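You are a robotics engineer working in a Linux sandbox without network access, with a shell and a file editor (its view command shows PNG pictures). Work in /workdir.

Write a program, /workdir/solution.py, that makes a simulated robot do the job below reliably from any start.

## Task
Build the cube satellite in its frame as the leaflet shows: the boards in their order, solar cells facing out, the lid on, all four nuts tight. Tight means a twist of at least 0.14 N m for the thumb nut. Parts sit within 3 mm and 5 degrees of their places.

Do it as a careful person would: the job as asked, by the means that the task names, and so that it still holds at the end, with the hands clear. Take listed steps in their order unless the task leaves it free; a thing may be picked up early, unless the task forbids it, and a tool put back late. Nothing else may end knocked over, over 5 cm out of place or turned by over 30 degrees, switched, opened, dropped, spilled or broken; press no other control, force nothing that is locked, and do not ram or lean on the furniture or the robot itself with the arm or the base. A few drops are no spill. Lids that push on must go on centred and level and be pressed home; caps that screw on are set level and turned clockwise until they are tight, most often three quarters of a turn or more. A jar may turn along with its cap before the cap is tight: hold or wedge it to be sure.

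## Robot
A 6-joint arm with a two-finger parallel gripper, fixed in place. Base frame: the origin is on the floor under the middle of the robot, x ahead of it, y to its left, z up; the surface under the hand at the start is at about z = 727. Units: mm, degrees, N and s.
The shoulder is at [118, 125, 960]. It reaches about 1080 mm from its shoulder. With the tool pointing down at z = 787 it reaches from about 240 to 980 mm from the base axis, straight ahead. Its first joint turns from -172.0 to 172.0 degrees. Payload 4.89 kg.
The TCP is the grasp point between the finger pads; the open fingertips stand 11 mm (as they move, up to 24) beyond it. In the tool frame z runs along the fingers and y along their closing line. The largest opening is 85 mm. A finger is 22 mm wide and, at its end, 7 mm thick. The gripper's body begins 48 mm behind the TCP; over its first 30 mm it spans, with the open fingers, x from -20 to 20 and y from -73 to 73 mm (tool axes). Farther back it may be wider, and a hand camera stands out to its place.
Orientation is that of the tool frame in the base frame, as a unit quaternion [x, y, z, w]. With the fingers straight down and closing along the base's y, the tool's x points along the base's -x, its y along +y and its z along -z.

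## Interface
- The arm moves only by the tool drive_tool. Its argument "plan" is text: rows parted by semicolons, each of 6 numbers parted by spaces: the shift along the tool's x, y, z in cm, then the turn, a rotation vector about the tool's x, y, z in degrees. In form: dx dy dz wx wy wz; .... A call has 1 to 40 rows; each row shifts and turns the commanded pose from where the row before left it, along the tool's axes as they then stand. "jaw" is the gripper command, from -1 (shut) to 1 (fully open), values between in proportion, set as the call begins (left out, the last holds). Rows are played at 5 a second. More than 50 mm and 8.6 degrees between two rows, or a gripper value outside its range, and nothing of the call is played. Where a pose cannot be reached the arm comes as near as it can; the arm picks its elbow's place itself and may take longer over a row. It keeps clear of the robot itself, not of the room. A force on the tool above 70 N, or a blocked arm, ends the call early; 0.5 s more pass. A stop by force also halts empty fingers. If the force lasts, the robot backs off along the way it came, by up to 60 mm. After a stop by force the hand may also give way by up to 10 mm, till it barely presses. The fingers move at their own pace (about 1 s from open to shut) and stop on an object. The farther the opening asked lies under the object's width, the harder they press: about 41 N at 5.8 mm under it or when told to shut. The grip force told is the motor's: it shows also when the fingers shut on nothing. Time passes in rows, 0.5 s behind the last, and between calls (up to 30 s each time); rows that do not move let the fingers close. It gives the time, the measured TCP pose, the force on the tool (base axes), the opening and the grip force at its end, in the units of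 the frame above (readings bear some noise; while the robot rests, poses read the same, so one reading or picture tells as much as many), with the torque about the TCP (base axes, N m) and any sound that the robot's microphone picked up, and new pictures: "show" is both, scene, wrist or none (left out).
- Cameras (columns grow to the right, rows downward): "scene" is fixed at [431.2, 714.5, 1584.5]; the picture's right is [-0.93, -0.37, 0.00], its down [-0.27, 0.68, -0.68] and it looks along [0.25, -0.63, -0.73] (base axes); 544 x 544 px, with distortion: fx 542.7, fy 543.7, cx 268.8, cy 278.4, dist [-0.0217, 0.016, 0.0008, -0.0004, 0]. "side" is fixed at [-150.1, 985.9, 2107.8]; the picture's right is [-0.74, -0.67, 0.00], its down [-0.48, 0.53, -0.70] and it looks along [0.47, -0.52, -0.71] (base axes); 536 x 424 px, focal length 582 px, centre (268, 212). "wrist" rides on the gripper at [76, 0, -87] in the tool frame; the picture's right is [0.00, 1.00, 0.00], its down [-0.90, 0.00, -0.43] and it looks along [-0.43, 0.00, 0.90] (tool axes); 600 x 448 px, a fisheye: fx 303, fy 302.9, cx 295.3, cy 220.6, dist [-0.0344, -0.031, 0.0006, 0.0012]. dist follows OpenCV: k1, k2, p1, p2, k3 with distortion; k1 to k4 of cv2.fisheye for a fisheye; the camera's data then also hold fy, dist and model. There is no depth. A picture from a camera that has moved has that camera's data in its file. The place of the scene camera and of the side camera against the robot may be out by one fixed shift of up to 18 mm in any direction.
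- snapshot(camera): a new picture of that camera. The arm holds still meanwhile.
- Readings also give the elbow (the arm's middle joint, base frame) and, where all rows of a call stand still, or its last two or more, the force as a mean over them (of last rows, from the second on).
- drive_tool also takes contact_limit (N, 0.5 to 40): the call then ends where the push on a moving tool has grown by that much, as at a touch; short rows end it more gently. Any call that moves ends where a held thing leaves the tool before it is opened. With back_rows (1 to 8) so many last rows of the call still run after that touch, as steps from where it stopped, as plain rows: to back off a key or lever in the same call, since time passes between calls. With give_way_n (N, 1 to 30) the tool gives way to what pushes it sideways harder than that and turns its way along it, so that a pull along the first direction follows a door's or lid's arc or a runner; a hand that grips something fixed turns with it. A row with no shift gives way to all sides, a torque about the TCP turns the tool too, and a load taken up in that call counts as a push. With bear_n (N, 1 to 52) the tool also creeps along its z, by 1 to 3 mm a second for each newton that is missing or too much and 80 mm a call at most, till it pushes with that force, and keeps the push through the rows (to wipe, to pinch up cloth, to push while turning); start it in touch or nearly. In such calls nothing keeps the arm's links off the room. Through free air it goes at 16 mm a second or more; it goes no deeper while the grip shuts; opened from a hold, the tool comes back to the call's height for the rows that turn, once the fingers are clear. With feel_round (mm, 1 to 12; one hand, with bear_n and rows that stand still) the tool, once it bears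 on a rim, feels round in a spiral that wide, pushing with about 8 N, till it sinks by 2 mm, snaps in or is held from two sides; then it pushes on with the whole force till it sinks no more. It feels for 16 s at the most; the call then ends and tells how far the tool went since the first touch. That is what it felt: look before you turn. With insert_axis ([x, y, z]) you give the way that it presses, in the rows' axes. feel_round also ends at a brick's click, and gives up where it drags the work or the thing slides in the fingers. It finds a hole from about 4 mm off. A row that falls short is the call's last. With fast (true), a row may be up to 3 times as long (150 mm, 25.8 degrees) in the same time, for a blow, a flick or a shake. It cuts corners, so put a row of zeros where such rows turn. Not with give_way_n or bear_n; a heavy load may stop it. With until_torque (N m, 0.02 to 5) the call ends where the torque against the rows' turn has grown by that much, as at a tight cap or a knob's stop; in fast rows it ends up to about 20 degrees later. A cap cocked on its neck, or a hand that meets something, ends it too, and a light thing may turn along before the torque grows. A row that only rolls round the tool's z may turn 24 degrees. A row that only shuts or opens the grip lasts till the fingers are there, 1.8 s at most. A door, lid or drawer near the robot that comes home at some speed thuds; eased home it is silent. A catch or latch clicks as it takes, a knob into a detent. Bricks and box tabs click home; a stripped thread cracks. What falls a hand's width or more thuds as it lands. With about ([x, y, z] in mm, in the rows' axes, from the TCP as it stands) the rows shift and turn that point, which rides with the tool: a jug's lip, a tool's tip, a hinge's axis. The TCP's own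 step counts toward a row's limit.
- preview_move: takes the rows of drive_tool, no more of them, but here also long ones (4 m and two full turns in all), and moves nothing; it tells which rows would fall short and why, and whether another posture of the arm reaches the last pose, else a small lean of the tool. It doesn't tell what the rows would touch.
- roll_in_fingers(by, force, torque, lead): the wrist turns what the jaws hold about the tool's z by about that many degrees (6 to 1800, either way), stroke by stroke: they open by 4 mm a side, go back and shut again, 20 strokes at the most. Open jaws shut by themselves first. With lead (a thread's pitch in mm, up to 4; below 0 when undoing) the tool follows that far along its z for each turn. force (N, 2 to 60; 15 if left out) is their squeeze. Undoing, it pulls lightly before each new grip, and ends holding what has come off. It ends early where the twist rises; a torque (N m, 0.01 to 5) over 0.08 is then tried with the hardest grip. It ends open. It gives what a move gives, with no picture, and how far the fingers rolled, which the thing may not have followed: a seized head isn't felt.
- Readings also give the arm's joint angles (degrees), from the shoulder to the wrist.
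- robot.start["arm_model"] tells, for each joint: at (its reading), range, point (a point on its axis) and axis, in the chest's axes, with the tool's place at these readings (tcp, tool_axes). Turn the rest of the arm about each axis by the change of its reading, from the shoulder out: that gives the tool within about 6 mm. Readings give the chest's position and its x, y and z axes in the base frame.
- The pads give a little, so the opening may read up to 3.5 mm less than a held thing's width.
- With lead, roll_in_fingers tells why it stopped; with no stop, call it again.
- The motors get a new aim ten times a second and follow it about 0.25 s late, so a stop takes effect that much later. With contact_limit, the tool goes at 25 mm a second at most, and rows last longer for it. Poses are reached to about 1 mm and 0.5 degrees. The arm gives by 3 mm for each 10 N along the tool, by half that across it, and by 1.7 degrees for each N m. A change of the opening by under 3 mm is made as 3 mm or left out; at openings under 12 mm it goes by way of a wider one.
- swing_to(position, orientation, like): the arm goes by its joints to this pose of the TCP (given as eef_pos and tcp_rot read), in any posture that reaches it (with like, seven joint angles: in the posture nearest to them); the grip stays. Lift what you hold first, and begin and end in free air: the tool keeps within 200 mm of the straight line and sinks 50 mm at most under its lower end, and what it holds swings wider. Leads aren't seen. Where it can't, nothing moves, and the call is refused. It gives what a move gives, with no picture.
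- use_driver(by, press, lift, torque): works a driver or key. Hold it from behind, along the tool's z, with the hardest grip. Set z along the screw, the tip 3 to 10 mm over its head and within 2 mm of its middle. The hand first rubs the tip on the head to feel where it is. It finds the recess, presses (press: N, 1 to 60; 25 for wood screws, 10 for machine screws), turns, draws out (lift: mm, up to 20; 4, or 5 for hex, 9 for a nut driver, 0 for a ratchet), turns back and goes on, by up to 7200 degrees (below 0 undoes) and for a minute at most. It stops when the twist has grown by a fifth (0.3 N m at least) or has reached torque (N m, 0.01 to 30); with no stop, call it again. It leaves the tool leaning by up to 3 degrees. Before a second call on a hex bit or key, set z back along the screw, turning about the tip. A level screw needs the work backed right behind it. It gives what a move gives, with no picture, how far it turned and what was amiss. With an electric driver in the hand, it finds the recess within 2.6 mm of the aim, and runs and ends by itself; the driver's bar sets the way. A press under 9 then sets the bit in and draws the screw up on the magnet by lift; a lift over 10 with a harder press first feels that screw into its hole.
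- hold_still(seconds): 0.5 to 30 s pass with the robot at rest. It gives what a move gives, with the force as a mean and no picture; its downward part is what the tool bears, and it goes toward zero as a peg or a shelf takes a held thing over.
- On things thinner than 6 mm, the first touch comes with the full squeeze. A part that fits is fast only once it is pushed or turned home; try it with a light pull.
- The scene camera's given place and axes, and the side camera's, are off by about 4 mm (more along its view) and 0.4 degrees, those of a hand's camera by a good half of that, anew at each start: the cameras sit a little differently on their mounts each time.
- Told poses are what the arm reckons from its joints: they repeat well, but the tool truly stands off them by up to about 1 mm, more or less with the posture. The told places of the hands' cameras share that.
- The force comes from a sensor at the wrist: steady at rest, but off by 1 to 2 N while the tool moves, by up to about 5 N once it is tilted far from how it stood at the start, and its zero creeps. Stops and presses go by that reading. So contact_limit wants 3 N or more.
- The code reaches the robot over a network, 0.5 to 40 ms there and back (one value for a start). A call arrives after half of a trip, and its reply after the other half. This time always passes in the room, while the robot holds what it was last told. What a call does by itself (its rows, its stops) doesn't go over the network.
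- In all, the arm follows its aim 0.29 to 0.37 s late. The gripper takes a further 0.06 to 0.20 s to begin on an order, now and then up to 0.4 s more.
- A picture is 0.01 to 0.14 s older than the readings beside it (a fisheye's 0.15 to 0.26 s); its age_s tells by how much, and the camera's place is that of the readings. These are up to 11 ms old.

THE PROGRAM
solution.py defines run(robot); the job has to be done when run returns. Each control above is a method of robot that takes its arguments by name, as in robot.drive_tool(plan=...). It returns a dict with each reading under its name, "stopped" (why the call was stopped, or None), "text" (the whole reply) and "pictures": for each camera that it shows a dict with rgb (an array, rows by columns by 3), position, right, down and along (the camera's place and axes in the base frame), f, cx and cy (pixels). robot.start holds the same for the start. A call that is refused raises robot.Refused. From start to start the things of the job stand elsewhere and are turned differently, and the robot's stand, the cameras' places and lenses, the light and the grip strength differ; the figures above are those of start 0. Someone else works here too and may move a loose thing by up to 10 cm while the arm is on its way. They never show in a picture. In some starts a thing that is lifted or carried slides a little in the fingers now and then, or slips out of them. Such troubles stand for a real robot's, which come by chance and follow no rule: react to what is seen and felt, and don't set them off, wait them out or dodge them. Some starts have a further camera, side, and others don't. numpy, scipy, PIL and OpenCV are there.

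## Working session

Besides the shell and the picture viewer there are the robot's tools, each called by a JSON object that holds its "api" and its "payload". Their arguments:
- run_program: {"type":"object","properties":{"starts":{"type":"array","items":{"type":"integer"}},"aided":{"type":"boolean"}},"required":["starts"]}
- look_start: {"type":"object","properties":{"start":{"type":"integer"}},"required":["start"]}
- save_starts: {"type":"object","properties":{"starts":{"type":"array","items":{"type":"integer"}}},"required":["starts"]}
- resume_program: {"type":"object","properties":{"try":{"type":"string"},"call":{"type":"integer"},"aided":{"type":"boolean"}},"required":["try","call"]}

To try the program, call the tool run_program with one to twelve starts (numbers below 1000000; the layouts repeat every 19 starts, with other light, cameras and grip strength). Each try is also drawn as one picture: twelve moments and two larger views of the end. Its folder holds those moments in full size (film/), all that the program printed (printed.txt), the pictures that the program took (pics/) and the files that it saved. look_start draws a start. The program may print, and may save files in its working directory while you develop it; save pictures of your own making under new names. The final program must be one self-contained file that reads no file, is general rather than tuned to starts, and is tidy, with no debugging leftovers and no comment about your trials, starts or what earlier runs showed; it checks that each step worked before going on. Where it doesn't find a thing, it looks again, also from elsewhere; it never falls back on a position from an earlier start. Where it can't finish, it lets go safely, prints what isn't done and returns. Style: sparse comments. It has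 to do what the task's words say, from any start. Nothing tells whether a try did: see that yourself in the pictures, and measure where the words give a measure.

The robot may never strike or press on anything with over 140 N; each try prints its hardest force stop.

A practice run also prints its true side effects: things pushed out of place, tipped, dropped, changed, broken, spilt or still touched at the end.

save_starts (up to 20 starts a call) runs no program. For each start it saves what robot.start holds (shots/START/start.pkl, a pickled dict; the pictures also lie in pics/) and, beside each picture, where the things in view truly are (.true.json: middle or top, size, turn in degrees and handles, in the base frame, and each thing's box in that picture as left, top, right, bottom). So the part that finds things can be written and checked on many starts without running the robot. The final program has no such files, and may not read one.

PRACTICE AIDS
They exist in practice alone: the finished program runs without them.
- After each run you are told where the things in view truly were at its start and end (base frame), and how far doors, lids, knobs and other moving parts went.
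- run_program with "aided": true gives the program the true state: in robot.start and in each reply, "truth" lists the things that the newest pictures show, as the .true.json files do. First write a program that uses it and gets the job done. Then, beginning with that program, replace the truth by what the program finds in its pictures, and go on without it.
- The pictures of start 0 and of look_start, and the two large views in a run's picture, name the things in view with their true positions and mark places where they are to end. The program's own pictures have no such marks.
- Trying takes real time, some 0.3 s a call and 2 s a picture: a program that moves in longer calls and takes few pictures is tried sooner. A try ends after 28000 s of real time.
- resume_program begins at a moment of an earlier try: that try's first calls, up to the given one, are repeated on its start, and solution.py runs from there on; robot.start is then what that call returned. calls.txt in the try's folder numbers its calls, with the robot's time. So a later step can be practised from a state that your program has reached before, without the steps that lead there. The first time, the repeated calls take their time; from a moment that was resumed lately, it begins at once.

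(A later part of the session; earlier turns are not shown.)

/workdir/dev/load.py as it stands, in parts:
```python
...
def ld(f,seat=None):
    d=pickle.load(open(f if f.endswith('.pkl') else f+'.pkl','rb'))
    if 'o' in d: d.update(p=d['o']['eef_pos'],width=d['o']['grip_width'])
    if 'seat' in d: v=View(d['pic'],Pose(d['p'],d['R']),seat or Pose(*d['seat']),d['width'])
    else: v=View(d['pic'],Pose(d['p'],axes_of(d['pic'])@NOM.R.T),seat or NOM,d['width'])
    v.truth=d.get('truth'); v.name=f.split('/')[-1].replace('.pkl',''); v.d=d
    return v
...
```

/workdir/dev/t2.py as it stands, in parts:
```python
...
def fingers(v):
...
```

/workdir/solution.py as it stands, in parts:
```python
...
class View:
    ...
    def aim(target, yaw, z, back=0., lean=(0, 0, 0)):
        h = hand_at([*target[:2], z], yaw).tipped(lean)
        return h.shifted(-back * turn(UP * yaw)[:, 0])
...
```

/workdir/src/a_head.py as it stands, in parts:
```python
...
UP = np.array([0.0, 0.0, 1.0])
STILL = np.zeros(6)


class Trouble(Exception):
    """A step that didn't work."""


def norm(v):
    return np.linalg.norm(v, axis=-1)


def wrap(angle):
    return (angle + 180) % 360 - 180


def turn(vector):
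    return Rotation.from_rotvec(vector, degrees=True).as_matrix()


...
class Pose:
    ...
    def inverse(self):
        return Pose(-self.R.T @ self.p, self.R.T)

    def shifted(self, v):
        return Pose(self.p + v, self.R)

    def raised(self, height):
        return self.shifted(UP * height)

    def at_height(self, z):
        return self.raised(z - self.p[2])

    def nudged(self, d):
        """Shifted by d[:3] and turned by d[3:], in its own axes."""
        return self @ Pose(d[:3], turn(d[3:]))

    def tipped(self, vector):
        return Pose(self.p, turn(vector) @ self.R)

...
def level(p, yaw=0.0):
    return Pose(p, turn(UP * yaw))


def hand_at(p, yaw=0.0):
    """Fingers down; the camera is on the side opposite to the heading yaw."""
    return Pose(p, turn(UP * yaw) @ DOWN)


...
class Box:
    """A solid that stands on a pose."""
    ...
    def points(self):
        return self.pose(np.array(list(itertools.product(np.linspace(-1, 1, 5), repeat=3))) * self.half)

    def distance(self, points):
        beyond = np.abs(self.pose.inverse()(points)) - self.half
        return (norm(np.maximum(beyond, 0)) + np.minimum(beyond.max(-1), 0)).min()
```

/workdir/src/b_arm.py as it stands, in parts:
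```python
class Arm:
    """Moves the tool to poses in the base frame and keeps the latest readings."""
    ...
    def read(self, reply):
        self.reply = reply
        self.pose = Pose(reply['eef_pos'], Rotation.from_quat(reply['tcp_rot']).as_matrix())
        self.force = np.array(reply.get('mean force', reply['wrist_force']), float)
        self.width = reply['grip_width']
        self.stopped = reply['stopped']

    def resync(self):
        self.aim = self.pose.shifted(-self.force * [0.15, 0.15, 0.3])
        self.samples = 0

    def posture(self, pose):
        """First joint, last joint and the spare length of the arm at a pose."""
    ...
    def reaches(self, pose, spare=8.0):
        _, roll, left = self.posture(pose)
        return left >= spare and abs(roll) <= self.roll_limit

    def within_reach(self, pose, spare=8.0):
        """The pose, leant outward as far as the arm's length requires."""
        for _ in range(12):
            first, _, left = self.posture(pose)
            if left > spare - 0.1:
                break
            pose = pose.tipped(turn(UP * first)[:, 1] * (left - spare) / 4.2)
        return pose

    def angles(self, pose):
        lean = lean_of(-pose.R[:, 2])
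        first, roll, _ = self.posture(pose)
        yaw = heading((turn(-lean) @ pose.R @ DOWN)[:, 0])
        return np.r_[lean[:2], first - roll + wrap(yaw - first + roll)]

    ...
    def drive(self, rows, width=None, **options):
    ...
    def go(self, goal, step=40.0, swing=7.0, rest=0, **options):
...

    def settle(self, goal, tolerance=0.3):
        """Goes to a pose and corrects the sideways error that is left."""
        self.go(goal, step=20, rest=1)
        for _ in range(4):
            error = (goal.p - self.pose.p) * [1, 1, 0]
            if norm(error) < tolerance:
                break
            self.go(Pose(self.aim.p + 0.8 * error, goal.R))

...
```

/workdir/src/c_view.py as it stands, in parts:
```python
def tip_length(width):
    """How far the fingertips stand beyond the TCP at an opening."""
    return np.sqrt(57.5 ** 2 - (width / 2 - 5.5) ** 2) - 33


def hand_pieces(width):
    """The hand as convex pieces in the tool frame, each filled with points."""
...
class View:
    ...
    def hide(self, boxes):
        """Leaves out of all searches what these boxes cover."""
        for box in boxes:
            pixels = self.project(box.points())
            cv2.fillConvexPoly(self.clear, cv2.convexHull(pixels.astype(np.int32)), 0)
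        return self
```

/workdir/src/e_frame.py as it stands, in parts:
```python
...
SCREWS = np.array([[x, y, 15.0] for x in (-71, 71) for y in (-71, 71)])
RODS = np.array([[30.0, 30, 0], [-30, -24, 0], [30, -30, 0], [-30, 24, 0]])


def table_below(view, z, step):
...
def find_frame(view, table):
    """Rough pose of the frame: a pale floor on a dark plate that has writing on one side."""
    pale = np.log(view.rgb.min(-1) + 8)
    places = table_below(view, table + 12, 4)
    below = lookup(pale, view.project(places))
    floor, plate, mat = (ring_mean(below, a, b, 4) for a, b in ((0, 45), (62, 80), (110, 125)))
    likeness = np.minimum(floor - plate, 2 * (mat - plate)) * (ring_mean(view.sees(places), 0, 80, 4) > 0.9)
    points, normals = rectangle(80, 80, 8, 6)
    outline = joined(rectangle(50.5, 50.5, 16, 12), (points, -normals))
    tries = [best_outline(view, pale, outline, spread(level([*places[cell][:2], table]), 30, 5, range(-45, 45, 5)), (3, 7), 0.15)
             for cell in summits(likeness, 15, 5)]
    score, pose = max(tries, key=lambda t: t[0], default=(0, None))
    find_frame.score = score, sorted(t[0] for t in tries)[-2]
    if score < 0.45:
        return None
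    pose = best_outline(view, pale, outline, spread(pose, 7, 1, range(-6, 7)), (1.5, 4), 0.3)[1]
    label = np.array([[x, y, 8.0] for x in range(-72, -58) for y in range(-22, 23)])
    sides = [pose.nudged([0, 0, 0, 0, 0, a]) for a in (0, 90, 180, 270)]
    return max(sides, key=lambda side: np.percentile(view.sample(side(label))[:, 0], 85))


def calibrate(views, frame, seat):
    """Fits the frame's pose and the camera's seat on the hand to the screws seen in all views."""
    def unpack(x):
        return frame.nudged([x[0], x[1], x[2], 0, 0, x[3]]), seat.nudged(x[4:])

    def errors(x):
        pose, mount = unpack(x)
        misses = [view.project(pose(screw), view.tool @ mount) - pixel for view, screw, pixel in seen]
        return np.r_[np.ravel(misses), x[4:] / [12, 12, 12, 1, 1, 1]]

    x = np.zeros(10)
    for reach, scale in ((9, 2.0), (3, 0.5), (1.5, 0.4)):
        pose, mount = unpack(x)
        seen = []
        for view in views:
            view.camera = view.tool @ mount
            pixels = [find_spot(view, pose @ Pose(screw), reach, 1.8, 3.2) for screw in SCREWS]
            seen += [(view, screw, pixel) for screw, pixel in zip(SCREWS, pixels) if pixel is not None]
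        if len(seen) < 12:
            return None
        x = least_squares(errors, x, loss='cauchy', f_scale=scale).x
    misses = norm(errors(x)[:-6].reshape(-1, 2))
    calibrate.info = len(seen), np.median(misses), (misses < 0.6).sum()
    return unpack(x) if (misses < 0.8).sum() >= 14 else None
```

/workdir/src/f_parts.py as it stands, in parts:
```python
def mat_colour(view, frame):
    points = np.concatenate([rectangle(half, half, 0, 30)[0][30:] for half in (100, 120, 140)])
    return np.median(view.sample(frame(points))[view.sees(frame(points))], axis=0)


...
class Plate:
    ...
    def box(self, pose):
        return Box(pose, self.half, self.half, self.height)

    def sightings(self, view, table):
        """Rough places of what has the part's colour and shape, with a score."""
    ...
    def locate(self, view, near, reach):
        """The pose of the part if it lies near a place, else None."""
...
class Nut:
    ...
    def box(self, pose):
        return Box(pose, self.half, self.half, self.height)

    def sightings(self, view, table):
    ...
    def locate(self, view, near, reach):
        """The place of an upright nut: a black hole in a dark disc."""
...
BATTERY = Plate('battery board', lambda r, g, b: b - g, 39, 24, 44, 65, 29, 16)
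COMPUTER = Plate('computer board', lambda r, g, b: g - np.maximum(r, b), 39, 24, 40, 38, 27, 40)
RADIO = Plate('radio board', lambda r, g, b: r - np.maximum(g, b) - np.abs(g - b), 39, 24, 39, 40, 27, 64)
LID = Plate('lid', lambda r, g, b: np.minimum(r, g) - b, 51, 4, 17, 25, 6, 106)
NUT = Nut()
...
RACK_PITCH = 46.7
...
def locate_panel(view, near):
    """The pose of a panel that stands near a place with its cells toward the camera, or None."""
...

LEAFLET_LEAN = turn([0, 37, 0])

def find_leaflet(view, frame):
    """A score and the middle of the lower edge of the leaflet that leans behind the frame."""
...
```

```bash
cd /workdir && python3 - <<'EOF'
import re
p='src/b_arm.py'; s=open(p).read()
s=s.replace('''    def within_reach(self, pose, spare=8.0):
        """The pose, leant outward as far as the arm's length requires."""
        for _ in range(12):
            first, _, left = self.posture(pose)
            if left > spare - 0.1:
                break
            pose = pose.tipped(turn(UP * first)[:, 1] * (left - spare) / 4.2)
        return pose
''','''    def within_reach(self, pose, spare=8.0, pivot=0.0):
        """The pose, leant outward as far as the arm's length requires, about a point along the fingers."""
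        for _ in range(12):
            first, _, left = self.posture(pose)
            if left > spare - 0.1:
                break
            lean = turn(UP * first)[:, 1] * np.degrees((left - spare) / (self.length + pivot))
            pose = (pose @ Pose(UP * pivot)).tipped(lean) @ Pose(-UP * pivot)
        return pose
''')
s=s.replace('''    def settle(self, goal, tolerance=0.3):
        """Goes to a pose and corrects the sideways error that is left."""
        self.go(goal, step=20, rest=1)
''','''    def move(self, goal, **options):
        if not self.go(goal, **options):
            raise Trouble('the arm was stopped on its way')

    def rise(self, height, **options):
        if self.aim.p[2] < height - 2:
            self.move(self.within_reach(self.aim.at_height(height), 4), **options)

    def travel(self, goal, height, **options):
        """Goes to a pose, crossing the table no lower than a height."""
        self.rise(height, step=options.get('step', 40.0))
        if goal.p[2] < height - 2:
            self.move(self.within_reach(goal.at_height(height)), **options)
        self.move(goal, **options)

    def lower(self, goal, limit=5.0):
        """Goes on slowly; tells whether it got there without a touch."""
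        return self.go(goal, step=4, contact_limit=limit)

    def settle(self, goal, tolerance=0.3):
        """Goes to a pose and corrects the sideways error that is left."""
        self.move(goal, step=20, rest=1)
''')
s=s.replace("            self.go(Pose(self.aim.p + 0.8 * error, goal.R))","            self.move(Pose(self.aim.p + 0.8 * error, goal.R))")
open(p,'w').write(s)
p='src/e_frame.py'; s=open(p).read()
s=s.replace("    find_frame.score = score, sorted(t[0] for t in tries)[-2]\n","").replace("    calibrate.info = len(seen), np.median(misses), (misses < 0.6).sum()\n","")
open(p,'w').write(s)
EOF
cat > src/g_bench.py <<'EOF'


class Bench:
    """Finds the things on the table and remembers where they were last seen."""

    def __init__(self, arm):
        self.arm = arm
        self.table = TABLE
        self.frame = self.rack = self.mat = None
        self.fixed = []
        self.leads = {kind: [] for kind in (BATTERY, COMPUTER, RADIO, LID, NUT)}

    @property
    def free_height(self):
        return self.table + 165

    def look(self):
        view = self.arm.look()
        view.mat = self.mat
        return view

    def look_from(self, pose, width=85):
        self.arm.travel(self.arm.within_reach(pose), self.free_height, width=width)
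        return self.look()

    def find_frame(self):
        for place in ((830, 20), (800, -200), (800, 240), (650, 0), (620, -300), (620, 300)):
            frame = find_frame(self.look_from(hand_at([*place, self.table + 305])), self.table)
            if frame is None:
                continue
            view = self.look_from(hand_at(frame.p + [40, 0, 280]))
            frame = find_frame(view, self.table)
            if frame is not None and self.measure_frame(frame):
                return
        raise Trouble("the frame wasn't found")

    def measure_frame(self, rough):
        """Looks at the frame from all sides, which also gives the camera's true seat on the hand."""
        poses = [hand_at([40, 0, 253]), hand_at([-20, 0, 165])]
        poses += [hand_at(UP * 165, yaw) for yaw in (-90, -160, 90, 150)]
        poses += [Pose(UP * 13, turn(lean)) @ hand_at(UP * 185) for lean in ((25, 0, 0), (-25, 0, 0), (0, -22, 0))]
        poses = [rough @ pose for pose in poses]
        views = [self.look_from(pose) for pose in poses if self.arm.reaches(pose, -40)]
        found = calibrate(views, rough, self.arm.seat)
        if found is None:
            return False
        self.frame, self.arm.seat = found
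        self.table = self.frame.p[2]
        self.mat = views[0].mat = mat_colour(views[0], self.frame)
        leaflet = find_leaflet(views[0], self.frame)[1]
        self.fixed = [Box(self.frame, 82, 82, 16), Box(self.frame, 52, 52, 110), Box(self.frame, 40, 40, 138),
                      Box(leaflet @ Pose(R=LEAFLET_LEAN), 3, 205, 340)]
        return True

    def on_mat(self, pose):
        x, y, _ = self.frame.inverse()(pose.p)
        return -340 < x < 240 and abs(y) < 500

    def boxes(self, but=None):
        loose = [kind.box(pose) for kind, poses in self.leads.items() if kind is not but or kind is NUT
                 for pose in (poses if kind is NUT else poses[:1])]
        return self.fixed + loose

    def clearance(self, points, but=None):
        return min(box.distance(points) for box in self.boxes(but))

    def spot(self, kind, views, skip=()):
        """Rough places of a kind of part in some views, the likeliest first."""
        hidden = self.fixed + [other.box(poses[0]) for other, poses in self.leads.items()
                               if poses and kind is NUT and other is not NUT]
        seen = [s for view in views for s in kind.sightings(view.hide(hidden), self.table) if self.on_mat(s[1])]
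        places = list(skip)
        for _, pose in sorted(seen, key=lambda s: -s[0]):
            if all(norm(pose.p - other.p) > kind.half + 6 for other in places):
                places.append(pose)
        return places[len(skip):]

    def survey(self, number=0):
        near, far, side = ((-190, -20, 0), (-130, 60, 110), (-230, 20, -110))[number % 3]
        places = [(near, -270), (far, -270), (far, 0), (far, 290), (near, 290), (near, 0)]
        views = [self.look_from(self.frame @ hand_at([x, y + side, 300])) for x, y in places]
        if self.rack is None:
            self.find_rack(views)
        for kind in self.leads:
            self.leads[kind] = self.spot(kind, views)

    def find_rack(self, views):
        score, rack = max((find_rack(view.hide(self.fixed), self.table) for view in views), key=lambda t: t[0])
        if score > 0.4:
            self.rack = rack
            self.fixed += [Box(rack.at_height(self.table), 50, 95, 20), Box(rack, 46, 74, 92)]

    def find(self, kind):
        """Looks down on the places where a part was seen until it is there, and searches anew if it isn't."""
        for number in range(4):
            tried = []
            while self.leads[kind] and len(tried) < 8:
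                near = self.leads[kind].pop(0)
                tried.append(near)
                yaw = self.arm.posture(hand_at(near.p))[0]
                view = self.look_from(hand_at(near.p, yaw).at_height(self.free_height))
                pose = kind.locate(view, near, 12)
                if pose is not None:
                    return pose
                self.leads[kind] = self.spot(kind, [view], tried + self.leads[kind])[:2] + self.leads[kind]
            if number < 3:
                self.survey(number)
        raise Trouble(f"no {kind.name} was found")

    def find_panel(self):
        """The panel that stands foremost in the rack."""
        for number in range(3):
            for k in np.arange(2.5, -3, -1) if self.rack else ():
                slot = self.rack.nudged([0, k * RACK_PITCH, 0, 0, 0, 0])
                pose = locate_panel(self.look_from(slot @ hand_at([0, 20 - 10 * number, 130], -90)), slot)
                if pose is not None:
                    return pose
            self.survey(number + 1)
        raise Trouble('no solar panel was found')
EOF
cat > src/h_job.py <<'EOF'


class Builder:
    def __init__(self, robot):
        self.arm = Arm(robot)
        self.bench = Bench(self.arm)
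        self.kind = self.held = None

    def hand_clearance(self, hand, opening, kind):
        return self.bench.clearance(hand(np.concatenate(hand_pieces(opening))), kind)

    def choose_grip(self, kind, pose):
        best = None, np.inf
        for grip in sorted(kind.grips, key=lambda g: g.cost):
            cost = grip.cost + 20 * (not grip.direct)
            if cost < best[1] and self.arm.reaches(pose @ grip.hand):
                cost += 10 * max(0, 10 - self.hand_clearance(pose @ grip.hand, grip.opening, kind))
                best = min(best, (grip, cost), key=lambda t: t[1])
        if best[1] > 180:
            raise Trouble(f"the {kind.name} can't be reached")
        return best[0]

    def close_on(self, kind, pose, hand, width):
        arm = self.arm
        arm.settle(hand.raised(35))
        if not arm.lower(hand):
            raise Trouble(f'the fingers met something beside the {kind.name}')
        if not width - min(3.5, width / 2) < arm.grip(0) < width + 2:
            raise Trouble(f"the {kind.name} isn't gripped right")
        self.kind, self.held = kind, arm.pose.inverse() @ pose

    def pick(self, kind):
        pose = self.bench.find(kind)
        grip = self.choose_grip(kind, pose)
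        view = self.bench.look_from((pose @ grip.hand).raised(50 if kind is NUT else 100), grip.opening)
        seen = kind.locate(view, pose, 6)
        try:
            if seen is None or abs(wrap(seen.yaw - pose.yaw)) > 5:
                raise Trouble(f'the {kind.name} is no longer where it was')
            self.close_on(kind, seen, seen @ grip.hand, grip.width)
        except Trouble:
            self.bench.leads[kind].insert(0, pose)
            raise
        return grip

    def take(self, kind):
        for _ in range(3):
            if self.pick(kind).direct:
                return
            self.put_down()
        raise Trouble(f"the {kind.name} can't be taken the right way round")

    def hand_for(self, pose):
        """The pose of the hand that brings the held part to a pose."""
        return self.arm.within_reach(pose @ self.held.inverse(), 3, self.held.p[2])

    def carry(self, pose):
        self.arm.travel(self.hand_for(pose), self.bench.table + 140 + self.held.p[2], step=25, swing=5)
        if self.arm.width < 1.2:
            raise Trouble(f'the {self.kind.name} slipped out')

    def free_place(self):
        """A place near the hand where the held part can be put down and then taken directly."""
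        kind, arm = self.kind, self.arm
        direct = min(kind.grips, key=lambda g: g.cost)
        places = [self.bench.frame([x, y, 0]) for x in range(-250, -80, 20) for y in range(-220, 361, 20)]
        places.sort(key=lambda p: norm(p - arm.pose.p))
        for room, place, yaw in itertools.product((30, 15), places, (0, 70, -70)):
            pose = level(place, self.bench.frame.yaw + yaw)
            hands = pose @ self.held.inverse(), pose @ direct.hand
            if (all(arm.reaches(hand, 30) and abs(arm.posture(hand)[1]) < 160 for hand in hands)
                    and self.bench.clearance(kind.box(pose).points(), kind) > room
                    and all(self.hand_clearance(hand, direct.opening, kind) > 12 for hand in hands)):
                return pose
        raise Trouble('there is no free place on the mat')

    def put_down(self):
        pose = self.free_place()
        self.carry(pose.raised(50))
        self.arm.lower(self.hand_for(pose.raised(-3)), 4)
        self.bench.leads[self.kind].insert(0, pose)
        self.release(16)

    def release(self, extra):
        self.arm.grip(self.arm.width + extra)
        self.kind = self.held = None

    def foot(self):
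        """The height of the held part's foot over the table."""
        return (self.arm.pose @ self.held).p[2] - self.bench.table

    def enter(self, goal, mouth):
        """Brings the held part over its place and into the mouth of its rods or slots."""
        arm, table = self.arm, self.bench.table
        self.carry(goal.at_height(table + 140))
        self.held = self.kind.in_hand(self.bench.look(), self.held)
        arm.settle(self.hand_for(goal.at_height(table + mouth + 10)))
        arm.lower(self.hand_for(goal.at_height(table + mouth - 6)), 4)
        if self.foot() > mouth - 3:
            arm.drive([STILL] * 2, bear_n=8, feel_round=3)
        if self.foot() > mouth - 3:
            raise Trouble(f"the {self.kind.name} doesn't go in")

    def slide_down(self, height):
        """Lowers the held part on its rods or in its slots, easing off where it rubs."""
        for _ in range(4):
            self.arm.resync()
            eased = self.arm.aim.shifted(self.arm.force * [0.15, 0.15, 0])
            upright = hand_at(eased.p, self.arm.angles(eased)[2]).raised(height - self.foot())
            if self.arm.lower(self.arm.within_reach(upright, 3), 10) or self.foot() < height + 4:
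                return
        if self.foot() > height + 14:
            raise Trouble(f'the {self.kind.name} jams')

    def press_home(self, name, place, force):
        """Presses on the top of a part with shut fingers and checks its height."""
        arm = self.arm
        hand = hand_at(place + UP * tip_length(0), arm.angles(arm.aim)[2])
        arm.go(arm.within_reach(hand.raised(16), 3), step=10, contact_limit=12)
        arm.grip(0)
        arm.lower(arm.within_reach(hand.raised(-4), 3))
        arm.drive([STILL] * 5, bear_n=force)
        gap = arm.pose.p[2] - hand.p[2]
        print('GAP', name, round(gap, 2))
        arm.rise(self.bench.free_height)
        if abs(gap) > 2:
            raise Failure(f"the {name} isn't home: its top is off by {gap:.1f} mm")

    def stack(self, kind):
        goal = self.bench.frame.raised(kind.seat)
        self.take(kind)
        self.enter(goal, ROD_TOP)
        self.slide_down(kind.seat - 2)
        self.release(10)
        del self.bench.leads[kind]
        self.press_home(kind.name, goal(UP * kind.height), 20)

    def set_panel(self, side):
        arm = self.arm
        goal = self.bench.frame @ level([0, 0, 16], side) @ Pose([0, 46, 0])
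        pose = self.bench.find_panel()
        grips = [hand_at(UP * 78, yaw) for yaw in (0, 180)]
        grip = min(grips, key=lambda g: max(abs(arm.posture(p @ g)[1]) for p in (pose, goal)))
        hand = level(pose(UP * 78), pose.yaw).raised(-78) @ grip
        arm.travel(hand.raised(45), self.bench.free_height, width=24)
        self.close_on(PANEL, hand @ grip.inverse(), hand, 3)
        self.enter(goal, POST_TOP)
        self.slide_down(103 + tip_length(3) - self.held.p[2])
        self.release(9)
        self.press_home(PANEL.name, goal(UP * 89), 8)

    def screw_nut(self, rod):
        arm, table = self.arm, self.bench.table
        goal = self.bench.frame @ Pose(rod + UP * NUT.seat)
        self.take(NUT)
        goal = level(goal.p, goal.yaw - self.held.inverse().yaw + 180)
        self.enter(goal, ROD_TOP)
        arm.lower(self.hand_for(goal), 4)
        print('NUT foot', round(self.foot(), 2))
        self.release(9)
        hand = hand_at([*arm.pose.p[:2], table + 150], arm.angles(arm.aim)[2])
        for _ in range(5):
            arm.settle(hand)
            arm.read(arm.robot.roll_in_fingers(by=720, force=15, torque=0.2, lead=0.8))
            arm.resync()
            print('ROLL', arm.reply['fingers rolled'], arm.stopped)
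            if arm.stopped:
                break
        arm.rise(self.bench.free_height + 10)

    def recover(self):
        """Puts down what the hand still holds and lifts the hand clear."""
        arm = self.arm
        if self.kind and arm.width > 1.2 and self.kind is not PANEL:
            self.put_down()
        self.kind = self.held = None
        arm.grip(max(24, arm.width + 10))
        arm.rise(self.bench.free_height)

    def attempt(self, step, *arguments):
        for left in range(6, -1, -1):
            try:
                return step(*arguments)
            except Trouble as trouble:
                if not left:
                    raise
                print(f'Trying again: {trouble}.')
                self.recover()


def run(robot):
    builder = Builder(robot)
    steps = [('finding the frame', builder.bench.find_frame), ('finding the parts', builder.bench.survey)]
    steps += [(kind.name, builder.stack, kind) for kind in (BATTERY, COMPUTER, RADIO)]
    steps += [(f'{name} panel', builder.set_panel, side) for name, side in (('back', -90), ('left', 0), ('right', 180), ('front', 90))]
    steps += [(LID.name, builder.stack, LID)]
    steps += [(f'nut {k + 1}', builder.screw_nut, rod) for k, rod in enumerate(RODS)]
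    try:
        while steps:
            builder.attempt(*steps[0][1:])
            steps.pop(0)
        print('The satellite is built.')
    except (Trouble, Failure, robot.Refused) as trouble:
        print(f"Stopped: {trouble}. Not done: {', '.join(step[0] for step in steps)}.")
EOF
python3 - <<'EOF'
p='/workdir/src/a_head.py'; s=open(p).read()
s=s.replace('''STILL = np.zeros(6)
''','''STILL = np.zeros(6)
TABLE = 727.0
''').replace('''    """A step that didn't work."""
''','''    """A step that didn't work and may be tried again."""


class Failure(Exception):
    """A step that can't be put right."""
''')
open(p,'w').write(s)
p='/workdir/src/e_frame.py'; s=open(p).read()
s=s.replace('''[30, -30, 0], [-30, 24, 0]])
''','''[30, -30, 0], [-30, 24, 0]])
POST_TOP, ROD_TOP = 106, 123
''')
open(p,'w').write(s)
p='/workdir/src/f_parts.py'; s=open(p).read()
s=s.replace('''LEAFLET_LEAN =''','''class Panel:
    name = 'solar panel'

    def in_hand(self, view, expected):
        return expected


PANEL = Panel()
LEAFLET_LEAN =''')
open(p,'w').write(s)
EOF
cat > dev/dbg.py <<'EOF'


# ---- debug wrapper (never part of the final program) ----
import pickle, sys, time
np.set_printoptions(suppress=True, precision=2, linewidth=200)
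LOG = open('log.txt', 'w', buffering=1)
_print = print
def print(*a):
    _print(*a, file=LOG)
    if not str(a[0]).isupper(): _print(*a)
def who(depth=2):
    f = sys._getframe(depth); n = []
    while f and f.f_code.co_name != 'run':
        if f.f_code.co_name not in ('_drive', '_look', 'attempt', '<listcomp>', 'go', 'move', '_read'): n.append(f.f_code.co_name)
        f = f.f_back
    return '>'.join(n[::-1])
_r = Arm.read
def _read(self, reply):
    _r(self, reply)
    if hasattr(self, 'aim'):
        _print(f"{reply['time']:.1f} {who()} p {self.pose.p.round(1)} a {self.angles(self.pose).round(1)} F {self.force.round(1)} M {reply['moment']} w {self.width} {(self.stopped or '')[:90]}", *[k for k in reply if 'reach' in k], file=LOG)
Arm.read = _read
_l = Arm.look; N = [0]
def _look(self):
    v = _l(self); N[0] += 1; w = who(); b = BUILDER[0]
    name = f"{N[0]:03d}_{w.replace('>look_from', '').replace('>look', '').split('>')[-1]}"
    held = b.held and (b.held.p, b.held.R)
    pickle.dump(dict(pic=v.picture, p=v.tool.p, R=v.tool.R, width=v.width, truth=self.reply.get('truth'), seat=(self.seat.p, self.seat.R), mat=b.bench.mat, held=held, kind=b.kind and b.kind.name,
                     frame=b.bench.frame and (b.bench.frame.p, b.bench.frame.R), time=self.reply['time']), open(name + '.pkl', 'wb'))
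    _print('   PIC', name, file=LOG)
    if b.held and self.reply.get('truth'):
        c = (v.tool @ b.held)(UP * getattr(b.kind, 'height', 89) / 2)
        T = [t for t in self.reply['truth'] if b.kind.name in t['name']]
        if T:
            t = min(T, key=lambda t: norm(t['centre'] - c))
            _print('   HELD', b.kind.name, 'true-believed (tool axes)', ((t['centre'] - c) @ v.tool.R).round(1), 'yaw', t['yaw'], round((v.tool @ b.held).yaw, 1), 'tilt', t['tilt'], file=LOG)
    return v
Arm.look = _look
BUILDER = []
_i = Builder.__init__
def _init(self, robot):
    BUILDER[:] = [self]; _i(self, robot)
Builder.__init__ = _init
EOF
cat > dev/build.sh <<'EOF'
#!/bin/bash
# build.sh [extra files...]  : debug build; build.sh final : clean build
cd /workdir
if [ "$1" = final ]; then cat src/*.py > solution.py; else cat src/*.py dev/dbg.py "$@" > solution.py; fi
python3 -m py_compile solution.py && wc -l solution.py
EOF
chmod +x dev/build.sh; sed -i "s/v.truth=d.get('truth');/v.truth=d.get('truth'); v.mat=d.get('mat');/" dev/load.py; dev/build.sh
```

```text
1048 solution.py
```

{"api": "run_program", "payload": {"starts": [1], "aided": true}}

```text
start 1: the program ran to its end; ended at 1452 s after 439 calls; force stops 0; side effects: none; picture: runs/014_start1/film.png
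truly, at the start (base frame, mm): battery board middle [851.0, 287.0, 749.0], turned -40.0 degrees; computer board middle [828.0, 100.0, 747.0], turned 102.0 degrees; radio board middle [649.0, -80.0, 746.0], turned 1.0 degrees; solar panel middle [785.0, -305.0, 776.0], turned -180.0 degrees; solar panel middle [785.0, -351.0, 776.0], turned -180.0 degrees; solar panel middle [785.0, -399.0, 776.0], turned 180.0 degrees; solar panel middle [785.0, -445.0, 776.0], turned -180.0 degrees; antenna lid middle [815.0, -195.0, 735.0], turned -119.0 degrees; thumb nut middle [640.0, 132.0, 738.0], turned -72.0 degrees; thumb nut middle [914.0, 127.0, 738.0], turned 22.0 degrees; thumb nut middle [671.0, 195.0, 738.0], turned -134.0 degrees; thumb nut middle [733.0, -72.0, 738.0], turned 47.0 degrees
truly, at the end (base frame, mm): battery board middle [865.0, -30.0, 765.0], turned -90.0 degrees; computer board middle [866.0, -29.0, 787.0], turned -90.0 degrees; radio board middle [865.0, -29.0, 810.0], turned -90.0 degrees; solar panel middle [912.0, -30.0, 787.0], turned 90.0 degrees; solar panel middle [865.0, 16.0, 787.0], turned -180.0 degrees; solar panel middle [865.0, -77.0, 787.0], turned 0.0 degrees; solar panel middle [818.0, -30.0, 787.0], turned -90.0 degrees; antenna lid middle [865.0, -30.0, 841.0], turned -90.0 degrees; thumb nut middle [895.0, -60.0, 848.0], turned -93.0 degrees; thumb nut middle [835.0, -6.0, 848.0], turned -10.0 degrees; thumb nut middle [895.0, 0.0, 848.0], turned -153.0 degrees; thumb nut middle [835.0, -54.0, 848.0], turned 27.0 degrees; leaflet middle [1076.0, 5.0, 860.0], turned -84.0 degrees
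NUT foot 114.7
NUT foot 114.9
NUT foot 114.8
NUT foot 114.6
The satellite is built.
```

```bash
cd /workdir && grep -E "GAP|ROLL|HELD|NUT|Trying" runs/014_start1/log.txt; grep -E "stack>(enter|slide|release|press)" runs/014_start1/log.txt | head -24 | cut -c1-200;  grep -E "set_panel" runs/014_start1/log.txt | grep -v look_from | head -26 | cut -c1-200; tail -22 runs/014_start1/log.txt | cut -c1-220
```

```text
   HELD battery board true-believed (tool axes) [-0.3 -0.6  0.3] yaw -90.0 -0.1 tilt 0
GAP battery board -0.76
   HELD computer board true-believed (tool axes) [-0.3  0.2  2.6] yaw -91.0 -0.6 tilt 2
GAP computer board -0.16
   HELD radio board true-believed (tool axes) [0.2 0.3 0.2] yaw -90.0 -0.2 tilt 0
GAP radio board -0.26
   HELD solar panel true-believed (tool axes) [ 0.1 -0.8 -0.4] yaw 90.0 -90.3 tilt 0
GAP solar panel -0.46
   HELD solar panel true-believed (tool axes) [-0.1 -0.3  0.4] yaw 180.0 -0.2 tilt 0
GAP solar panel -0.56
   HELD solar panel true-believed (tool axes) [ 0.4 -0.6 -0.1] yaw 0.0 179.7 tilt 0
GAP solar panel -0.56
   HELD solar panel true-believed (tool axes) [-0.4  1.   0.1] yaw -90.0 89.4 tilt 0
GAP solar panel -0.56
   HELD lid true-believed (tool axes) [0.3 0.2 0.4] yaw -90.0 -0.4 tilt 0
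GAP lid -0.36
   HELD thumb nut true-believed (tool axes) [ 0.7 -0.6 -0.2] yaw -135.0 0.1 tilt 0
NUT foot 114.7
ROLL 720.0 None
ROLL 720.0 None
ROLL 720.0 None
ROLL 8.0 the twist at the wrist rose to the torque asked for
   HELD thumb nut true-believed (tool axes) [ 1.   0.4 -0.2] yaw 47.0 -0.5 tilt 0
NUT foot 114.9
ROLL 720.0 None
ROLL 720.0 None
ROLL 720.0 None
ROLL 8.0 the twist at the wrist rose to the torque asked for
   HELD thumb nut true-believed (tool axes) [ 0.2 -0.2 -0.1] yaw -72.0 -0.4 tilt 0
NUT foot 114.8
ROLL 720.0 None
ROLL 720.0 None
ROLL 720.0 None
ROLL 7.0 the twist at the wrist rose to the torque asked for
   HELD thumb nut true-believed (tool axes) [ 0.   0.3 -0.5] yaw 20.0 -0.4 tilt 0
NUT foot 114.6
ROLL 720.0 None
ROLL 720.0 None
ROLL 720.0 None
ROLL 578.0 None
ROLL 720.0 None
113.0 stack>enter>carry>travel>rise>drive p [851.3 286.3 913.6] a [-0.   0.1 50.1] F [ 0.3 -0.6 -1.5] M [0.09, 0.05, -0.03] w 64.9 
116.3 stack>enter>carry>travel>drive p [865.9 -30.9 912.9] a [ 0.3  0.2 -0.1] F [ 0.7 -0.1 -0.9] M [0.01, 0.12, -0.01] w 64.9 
117.5 stack>enter>look>look>drive p [865.9 -30.8 913.1] a [ 0.3  0.2 -0.1] F [ 0.4 -0.  -1. ] M [0.03, 0.08, -0.01] w 64.9 
118.6 stack>enter>settle>drive p [865.4 -30.2 906.2] a [ 0.3  0.2 -0.1] F [ 0.3 -0.3 -0.7] M [0.05, 0.05, -0.01] w 64.9 
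120.1 stack>enter>lower>drive p [865.6 -30.3 889.9] a [-0.2  0.  -0.1] F [-0.3 -0.5 -0.4] M [0.07, -0.01, 0.0] w 64.9 
126.0 stack>slide_down>lower>drive p [865.7 -30.3 789.9] a [ 0.  -0.  -0.1] F [0.2 0.2 2.9] M [0.02, 0.12, 0.02] w 64.9 
127.1 stack>release>grip>drive p [865.6 -30.3 788.6] a [ 0.  -0.  -0.1] F [ 0.1 -0.5  0.9] M [0.1, 0.03, 0.0] w 75.7 
129.3 stack>press_home>drive p [865.3 -30.6 827. ] a [ 0.  -0.  -0.1] F [ 0.6 -0.2 -0.2] M [0.02, 0.08, -0.02] w 75.7 
131.2 stack>press_home>grip>drive p [865.3 -30.7 827.1] a [ 0.  -0.  -0.1] F [ 0.3 -0.2  0. ] M [0.05, 0.03, -0.02] w 0.0 
133.1 stack>press_home>lower>drive p [865.2 -30.5 810.6] a [ 0.  -0.  -0.1] F [ 0.3 -0.2  1.2] M [0.03, 0.02, 0.0] w 0.0 stopped in row 5: the force on the tool changed by as much as was asked; the co
134.8 stack>press_home>drive p [865.2 -30.5 810.5] a [-0.1 -0.1 -0.1] F [-4.   0.7 16. ] M [0.02, 0.19, -0.01] w 0.0 
136.1 stack>press_home>rise>drive p [865.4 -30.8 887.1] a [ 0.3 -0.  -0.1] F [-0.2  0.1 -0.1] M [-0.01, -0.01, -0.03] w 0.0 
159.2 stack>enter>carry>travel>rise>drive p [827.8  99.2 917.2] a [   0.3    0.  -168.4] F [-0.1 -0.8 -0.7] M [0.12, 0.0, -0.03] w 38.0 
166.7 stack>enter>carry>travel>drive p [864.9 -29.8 917.6] a [-0.1  0.  -0.6] F [ 0.5 -0.5 -0.1] M [0.07, 0.08, -0.01] w 38.0 
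167.8 stack>enter>look>look>drive p [864.9 -29.8 917.7] a [-0.1  0.  -0.7] F [ 0.3 -0.3 -0.3] M [0.05, 0.06, -0.01] w 38.0 
169.0 stack>enter>settle>drive p [864.9 -30.  910.1] a [-0.1  0.  -0.2] F [-0.2 -0.8 -0.2] M [0.11, -0.03, 0.0] w 38.0 
169.9 stack>enter>settle>drive p [865.  -30.  910.2] a [-0.1  0.  -0.2] F [ 0.  -0.9  0.1] M [0.14, 0.0, 0.01] w 38.0 
170.8 stack>enter>settle>drive p [866.1 -29.4 910. ] a [-0.1  0.  -0.2] F [ 0.4 -0.7  0.2] M [0.11, 0.06, -0.01] w 38.0 
171.7 stack>enter>settle>drive p [865.  -29.9 910.7] a [-0.1  0.  -0.2] F [ 0.  -0.5  0.3] M [0.08, 0.01, -0.01] w 38.0 
172.6 stack>enter>settle>drive p [865.  -29.8 910.6] a [-0.1  0.  -0.2] F [-0.1 -0.4  0.3] M [0.06, -0.02, -0.01] w 38.0 
174.3 stack>enter>lower>drive p [865.3 -29.6 894.3] a [-0.3  0.3 -0.1] F [ 0.7 -0.2 -0.1] M [0.07, 0.0, 0.02] w 38.0 
179.2 stack>slide_down>lower>drive p [865.5 -29.8 820.4] a [-0.1 -0.6 -0.1] F [-0.1 -0.1  0.9] M [0.02, -0.04, 0.01] w 38.0 stopped in row 20: the force on the tool changed by as much as was asked; th
180.3 stack>slide_down>lower>drive p [865.6 -29.8 820.4] a [-0.1 -0.6  0. ] F [-2.  -1.4  9.5] M [-0.02, -0.14, 0.01] w 38.0 
181.8 stack>release>grip>drive p [865.5 -29.8 820.3] a [-0.1 -0.6 -0.1] F [-0.1 -0.3  0.6] M [0.09, -0.01, 0.0] w 48.3 
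247.5 set_panel>travel>rise>drive p [ 783.4 -283.8  892.2] a [ -0.   -0.2 -90.5] F [-0.3 -0.4  0.4] M [0.06, -0.04, -0.02] w 84.9 
250.8 set_panel>travel>drive p [ 785.2 -304.9  892. ] a [ 0.  -0.  -0.9] F [ 0.3 -0.4  0.2] M [0.06, 0.06, -0.01] w 23.7 
251.7 set_panel>travel>drive p [ 785.4 -304.6  855.3] a [ 0.  -0.  -0.9] F [0.  0.  0.9] M [0.01, 0.0, 0.0] w 23.7 
252.8 set_panel>close_on>settle>drive p [ 785.2 -304.6  844.6] a [ 0.  -0.  -0.9] F [ 0.  -0.6  0.7] M [0.11, 0.02, 0.0] w 23.7 
255.3 set_panel>close_on>lower>drive p [ 785.4 -304.6  809.6] a [ 0.  -0.  -0.9] F [-0.6  0.   0.2] M [0.02, -0.08, -0.01] w 23.7 
256.8 set_panel>close_on>grip>drive p [ 785.5 -305.1  809.4] a [-0.2  0.1 -0.7] F [-0.3 -1.4  0.3] M [-0.12, -0.01, 0.06] w 3.2 
258.8 set_panel>enter>carry>travel>rise>drive p [ 785.7 -303.9  943.7] a [ 0.   0.1 -0.9] F [-0.1 -0.4 -0.4] M [0.06, -0.03, -0.03] w 2.8 
263.1 set_panel>enter>carry>travel>drive p [910.1 -30.4 943.5] a [  0.1  -0.1 -90.3] F [-0.1 -0.4 -0.4] M [0.07, -0.03, -0.03] w 2.8 
264.2 set_panel>enter>look>look>drive p [910.1 -30.4 943.5] a [  0.1  -0.1 -90.3] F [-0.2 -0.8 -0.5] M [0.08, -0.05, -0.02] w 2.8 
265.5 set_panel>enter>settle>drive p [910.1 -30.3 920.3] a [  0.1  -0.1 -90.3] F [-0.1 -0.1  0.3] M [0.02, -0.01, 0.0] w 2.8 
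266.4 set_panel>enter>settle>drive p [910.4 -31.1 920.1] a [  0.1  -0.1 -90.3] F [0.  0.  0.5] M [0.01, 0.01, -0.01] w 2.8 
267.3 set_panel>enter>settle>drive p [911.7 -30.5 920.1] a [  0.2   0.7 -90.3] F [0.  0.  0.3] M [0.01, 0.0, -0.02] w 2.8 
268.2 set_panel>enter>settle>drive p [910.8 -31.3 919.8] a [  0.2   0.7 -90.3] F [-0.3 -0.5 -0.1] M [0.09, -0.03, -0.02] w 2.8 
269.1 set_panel>enter>settle>drive p [910.  -30.5 919.9] a [  0.1  -0.1 -89.7] F [ 0.3 -0.5 -0.1] M [0.09, 0.05, -0.02] w 2.8 
270.6 set_panel>enter>lower>drive p [910.  -30.2 910.4] a [  0.1  -0.1 -89.8] F [-0.4 -0.3  0.9] M [0.07, -0.07, -0.02] w 2.8 stopped in row 4: the force on the tool changed by as much as was asked; t
277.6 set_panel>enter>drive p [911.5 -30.7 844.4] a [ -0.4  -0.2 -89.8] F [ 0.2 -0.   2.6] M [0.11, 0.1, -0.01] w 2.8 stopped in row 2: it sank and bears again, or is held from two sides; the commande
279.0 set_panel>slide_down>lower>drive p [911.3 -30.7 853.8] a [  0.1  -0.1 -89.8] F [ 0.1 -0.8 -1. ] M [0.13, 0.03, -0.02] w 2.8 
280.1 set_panel>release>grip>drive p [911.3 -30.7 853.8] a [  0.1  -0.1 -89.8] F [ 0.2 -0.8 -0.6] M [0.13, 0.05, -0.01] w 12.0 
281.5 set_panel>press_home>drive p [911.3 -30.9 872.8] a [  0.   -0.2 -89.8] F [-0.4 -0.2 -0.3] M [0.03, -0.06, -0.03] w 12.0 
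282.8 set_panel>press_home>grip>drive p [911.3 -30.9 872.7] a [  0.1  -0.1 -89.8] F [-0.2 -0.4 -0.3] M [0.06, -0.05, -0.03] w 0.0 
284.8 set_panel>press_home>lower>drive p [911.9 -30.8 856.1] a [  0.1  -0.1 -89.8] F [ 0.3 -0.9  1. ] M [0.15, 0.03, 0.0] w 0.0 stopped in row 6: the force on the tool changed by as much as was asked;
286.5 set_panel>press_home>drive p [911.9 -30.6 855.8] a [  0.   -0.3 -89.8] F [-0.  -1.7  6.4] M [0.13, 0.08, 0.0] w 0.0 
287.4 set_panel>press_home>rise>drive p [911.3 -30.5 889.8] a [  0.   -0.2 -89.8] F [ 0.  -0.4  0.2] M [0.07, 0.0, -0.03] w 0.0 
301.5 set_panel>travel>rise>drive p [ 783.2 -330.4  891.2] a [  0.1  -0.2 -90.5] F [-0.1 -0.4  0. ] M [0.07, 0.0, -0.02] w 85.1 
304.8 set_panel>travel>drive p [ 785.7 -350.7  891.5] a [0.2 0.  0.1] F [0.1 0.5 0.4] M [-0.06, 0.03, -0.02] w 24.4 
305.7 set_panel>travel>drive p [ 785.  -350.9  854.8] a [ 0.2 -0.  -0. ] F [-0.4 -0.5  0.2] M [0.07, -0.05, -0.01] w 24.4 
1153.4 screw_nut>release>grip>drive p [835.2  -5.9 876.1] a [ 0.3  0.1 -0.3] F [-0.2 -0.4  0.6] M [0.02, 0.03, -0.01] w 27.6 
1154.5 screw_nut>settle>drive p [835.4  -5.9 877.3] a [ 0.3  0.1 -0.3] F [ 0.1 -0.4  1. ] M [0.07, 0.03, -0.03] w 27.6 
1206.2 screw_nut p [835.1  -6.  876.6] a [ 0.3 -0.5  0.1] F [-0.4  0.2  0.2] M [-0.03, -0.09, -0.03] w 28.8 
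ROLL 720.0 None
1207.3 screw_nut>settle>drive p [835.1  -5.9 876.6] a [-0.  -0.1 -0.5] F [-0.2 -0.1  0.2] M [0.03, -0.01, -0.04] w 28.8 
1258.9 screw_nut p [835.7  -5.8 875.5] a [-0.  -0.8 -0.1] F [-0.3 -0.5 -0.1] M [0.09, -0.06, -0.03] w 28.8 
ROLL 720.0 None
1260.0 screw_nut>settle>drive p [834.8  -6.5 876.9] a [ 0.2 -0.1 -0.6] F [-0.8 -0.7  0.3] M [0.12, -0.1, -0.03] w 28.8 
1261.0 screw_nut>settle>drive p [835.7  -5.9 876.8] a [-0.1  0.3 -0.1] F [ 0.  -0.3  0.4] M [0.07, 0.0, -0.02] w 28.8 
1261.8 screw_nut>settle>drive p [834.4  -5.6 876.9] a [-0.1  0.3 -0.1] F [-0.4 -0.4  0.2] M [0.08, -0.06, -0.03] w 28.8 
1262.8 screw_nut>settle>drive p [835.7  -5.7 876.9] a [ 0.2 -0.1 -0.5] F [-0.4 -0.4  0.2] M [0.06, -0.05, -0.03] w 28.8 
1263.7 screw_nut>settle>drive p [835.   -6.4 877. ] a [ 0.2 -0.2 -0.6] F [ 0.  -0.3  0.3] M [0.07, 0.01, -0.03] w 28.8 
1315.3 screw_nut p [834.9  -5.7 876.6] a [-0.3 -0.5  0. ] F [0.2 0.  0.8] M [0.01, 0.03, -0.03] w 28.8 
ROLL 720.0 None
1316.4 screw_nut>settle>drive p [835.2  -5.8 877.5] a [-0.  -0.2 -0.5] F [-0.1 -0.4  0.3] M [0.08, 0.0, -0.04] w 28.8 
1381.6 screw_nut p [835.3  -5.9 877.9] a [ -0.5   0.1 -51.4] F [-0.4  0.1  0. ] M [0.03, -0.05, -0.05] w 28.8 
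ROLL 578.0 None
1384.1 screw_nut>settle>drive p [835.2  -5.8 877.2] a [-0.2 -0.3 -0.1] F [-0.4 -0.7  0.6] M [0.12, -0.04, -0.01] w 28.8 
1451.3 screw_nut p [834.9  -5.8 876.6] a [ -0.1  -0.8 -16. ] F [-0.2 -0.4  0.5] M [0.1, -0.01, -0.03] w 28.8 
ROLL 720.0 None
1452.2 screw_nut>rise>drive p [834.7  -5.7 901.7] a [ -0.1  -0.8 -16. ] F [ 0.  -0.4  0.2] M [0.07, 0.01, -0.04] w 28.8 
The satellite is built.
```

View /workdir/runs/014_start1/film.png

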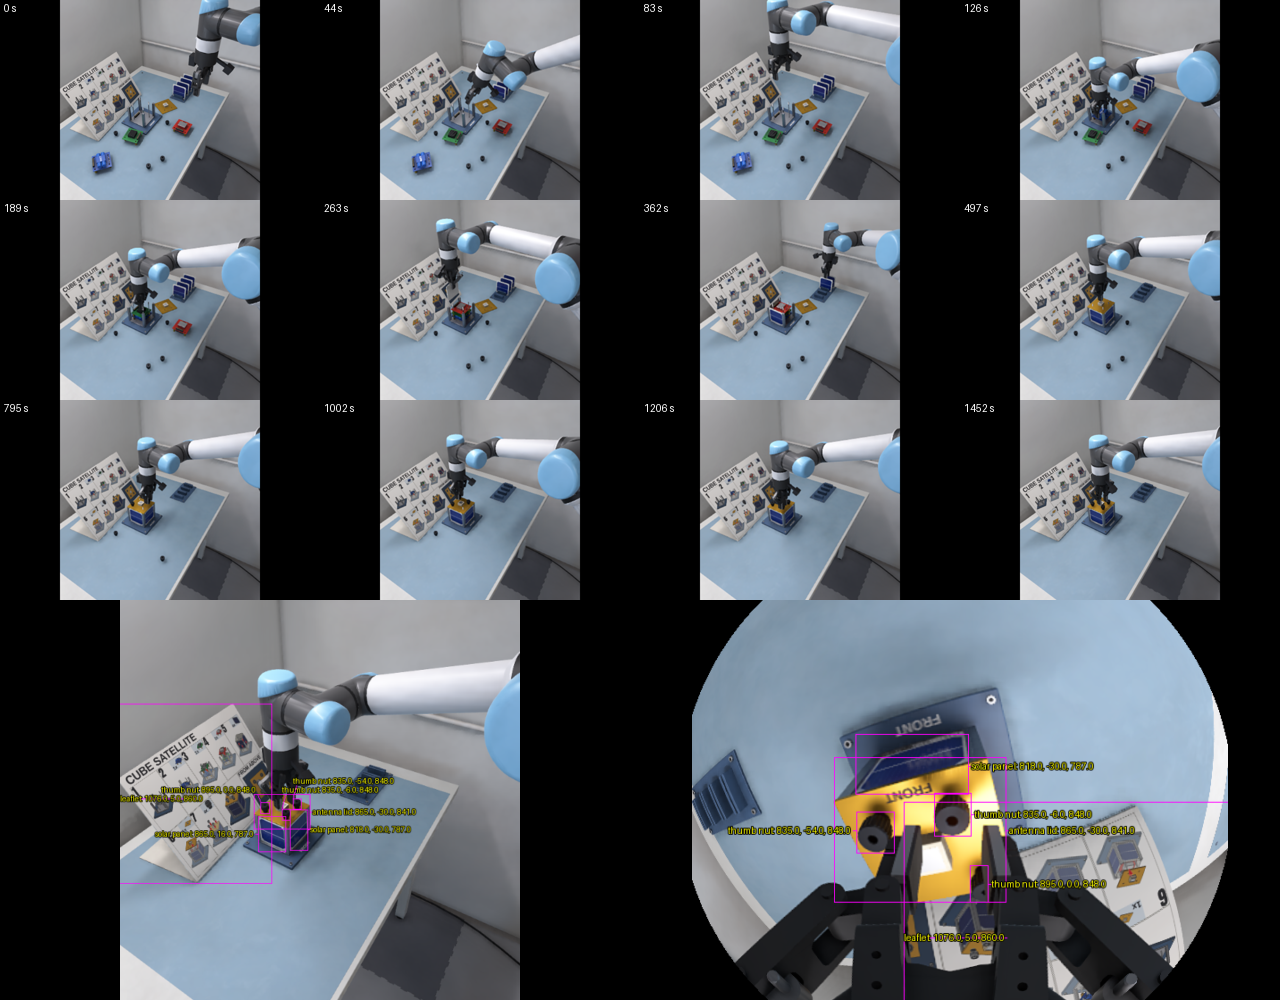

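```bash
cd /workdir && grep -n roll_in runs/014_start1/calls.txt | cut -c1-150; cat > dev/e14.py <<'EOF'

def run(robot):
    b = Builder.__new__(Builder); BUILDER[:] = [b]
    import copy
    if 'wrist' not in robot.start.get('pictures', {}):
        robot.start['pictures'] = robot.snapshot(camera='wrist')['pictures']
    a = Arm(robot)
    def m(n=3):
        v = []
        for _ in range(n):
            a.drive([STILL]); v.append(a.reply['moment'][2])
        return np.array(v)
    h = hand_at([*a.pose.p[:2], 876.5], 0)
    a.go(hand_at(h.p, 140)); print('free', m(6))
    for stroke in range(4):
        a.grip(0)
        y0 = a.angles(a.pose)[2]
        a.drive([[0, 0, 0.05, 0, 0, 20]] * 14 * np.ones((14, 1)) if 0 else [np.array([0, 0, 0.04, 0, 0, 20.])] * 14, until_torque=0.08)
        print('stroke', round(y0 - a.angles(a.pose)[2], 1), m(), a.force, a.stopped)
        if a.stopped: break
        a.grip(28); a.go(hand_at(h.p, 140))
    a.grip(28); a.go(hand_at(h.p, 140)); print('free', m(6)); a.grip(0); print('shut', m(3))
    for i in range(24):
        a.drive([np.array([0, 0, 0, 0, 0, 2. if i < 10 else 6])])
        print(round(a.angles(a.pose)[2], 1), m(2), a.force, a.stopped, [(k, v) for k, v in a.reply.items() if 'sound' in k or 'heard' in k])
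    print(a.reply['text'])
    a.grip(28); print('free', m(3)); a.go(h.raised(40))
EOF
dev/build.sh dev/e14.py
```

```text
323:323 582.7 s roll_in_fingers
329:329 639.0 s roll_in_fingers
335:335 695.6 s roll_in_fingers
341:341 713.2 s roll_in_fingers
366:366 794.8 s roll_in_fingers
368:368 847.8 s roll_in_fingers
370:370 909.0 s roll_in_fingers
375:375 925.6 s roll_in_fingers
393:393 1002.3 s roll_in_fingers
396:396 1055.9 s roll_in_fingers
402:402 1112.5 s roll_in_fingers
408:408 1130.4 s roll_in_fingers
426:426 1206.2 s roll_in_fingers
428:428 1258.9 s roll_in_fingers
434:434 1315.3 s roll_in_fingers
436:436 1381.6 s roll_in_fingers
438:438 1451.3 s roll_in_fingers
1075 solution.py
```

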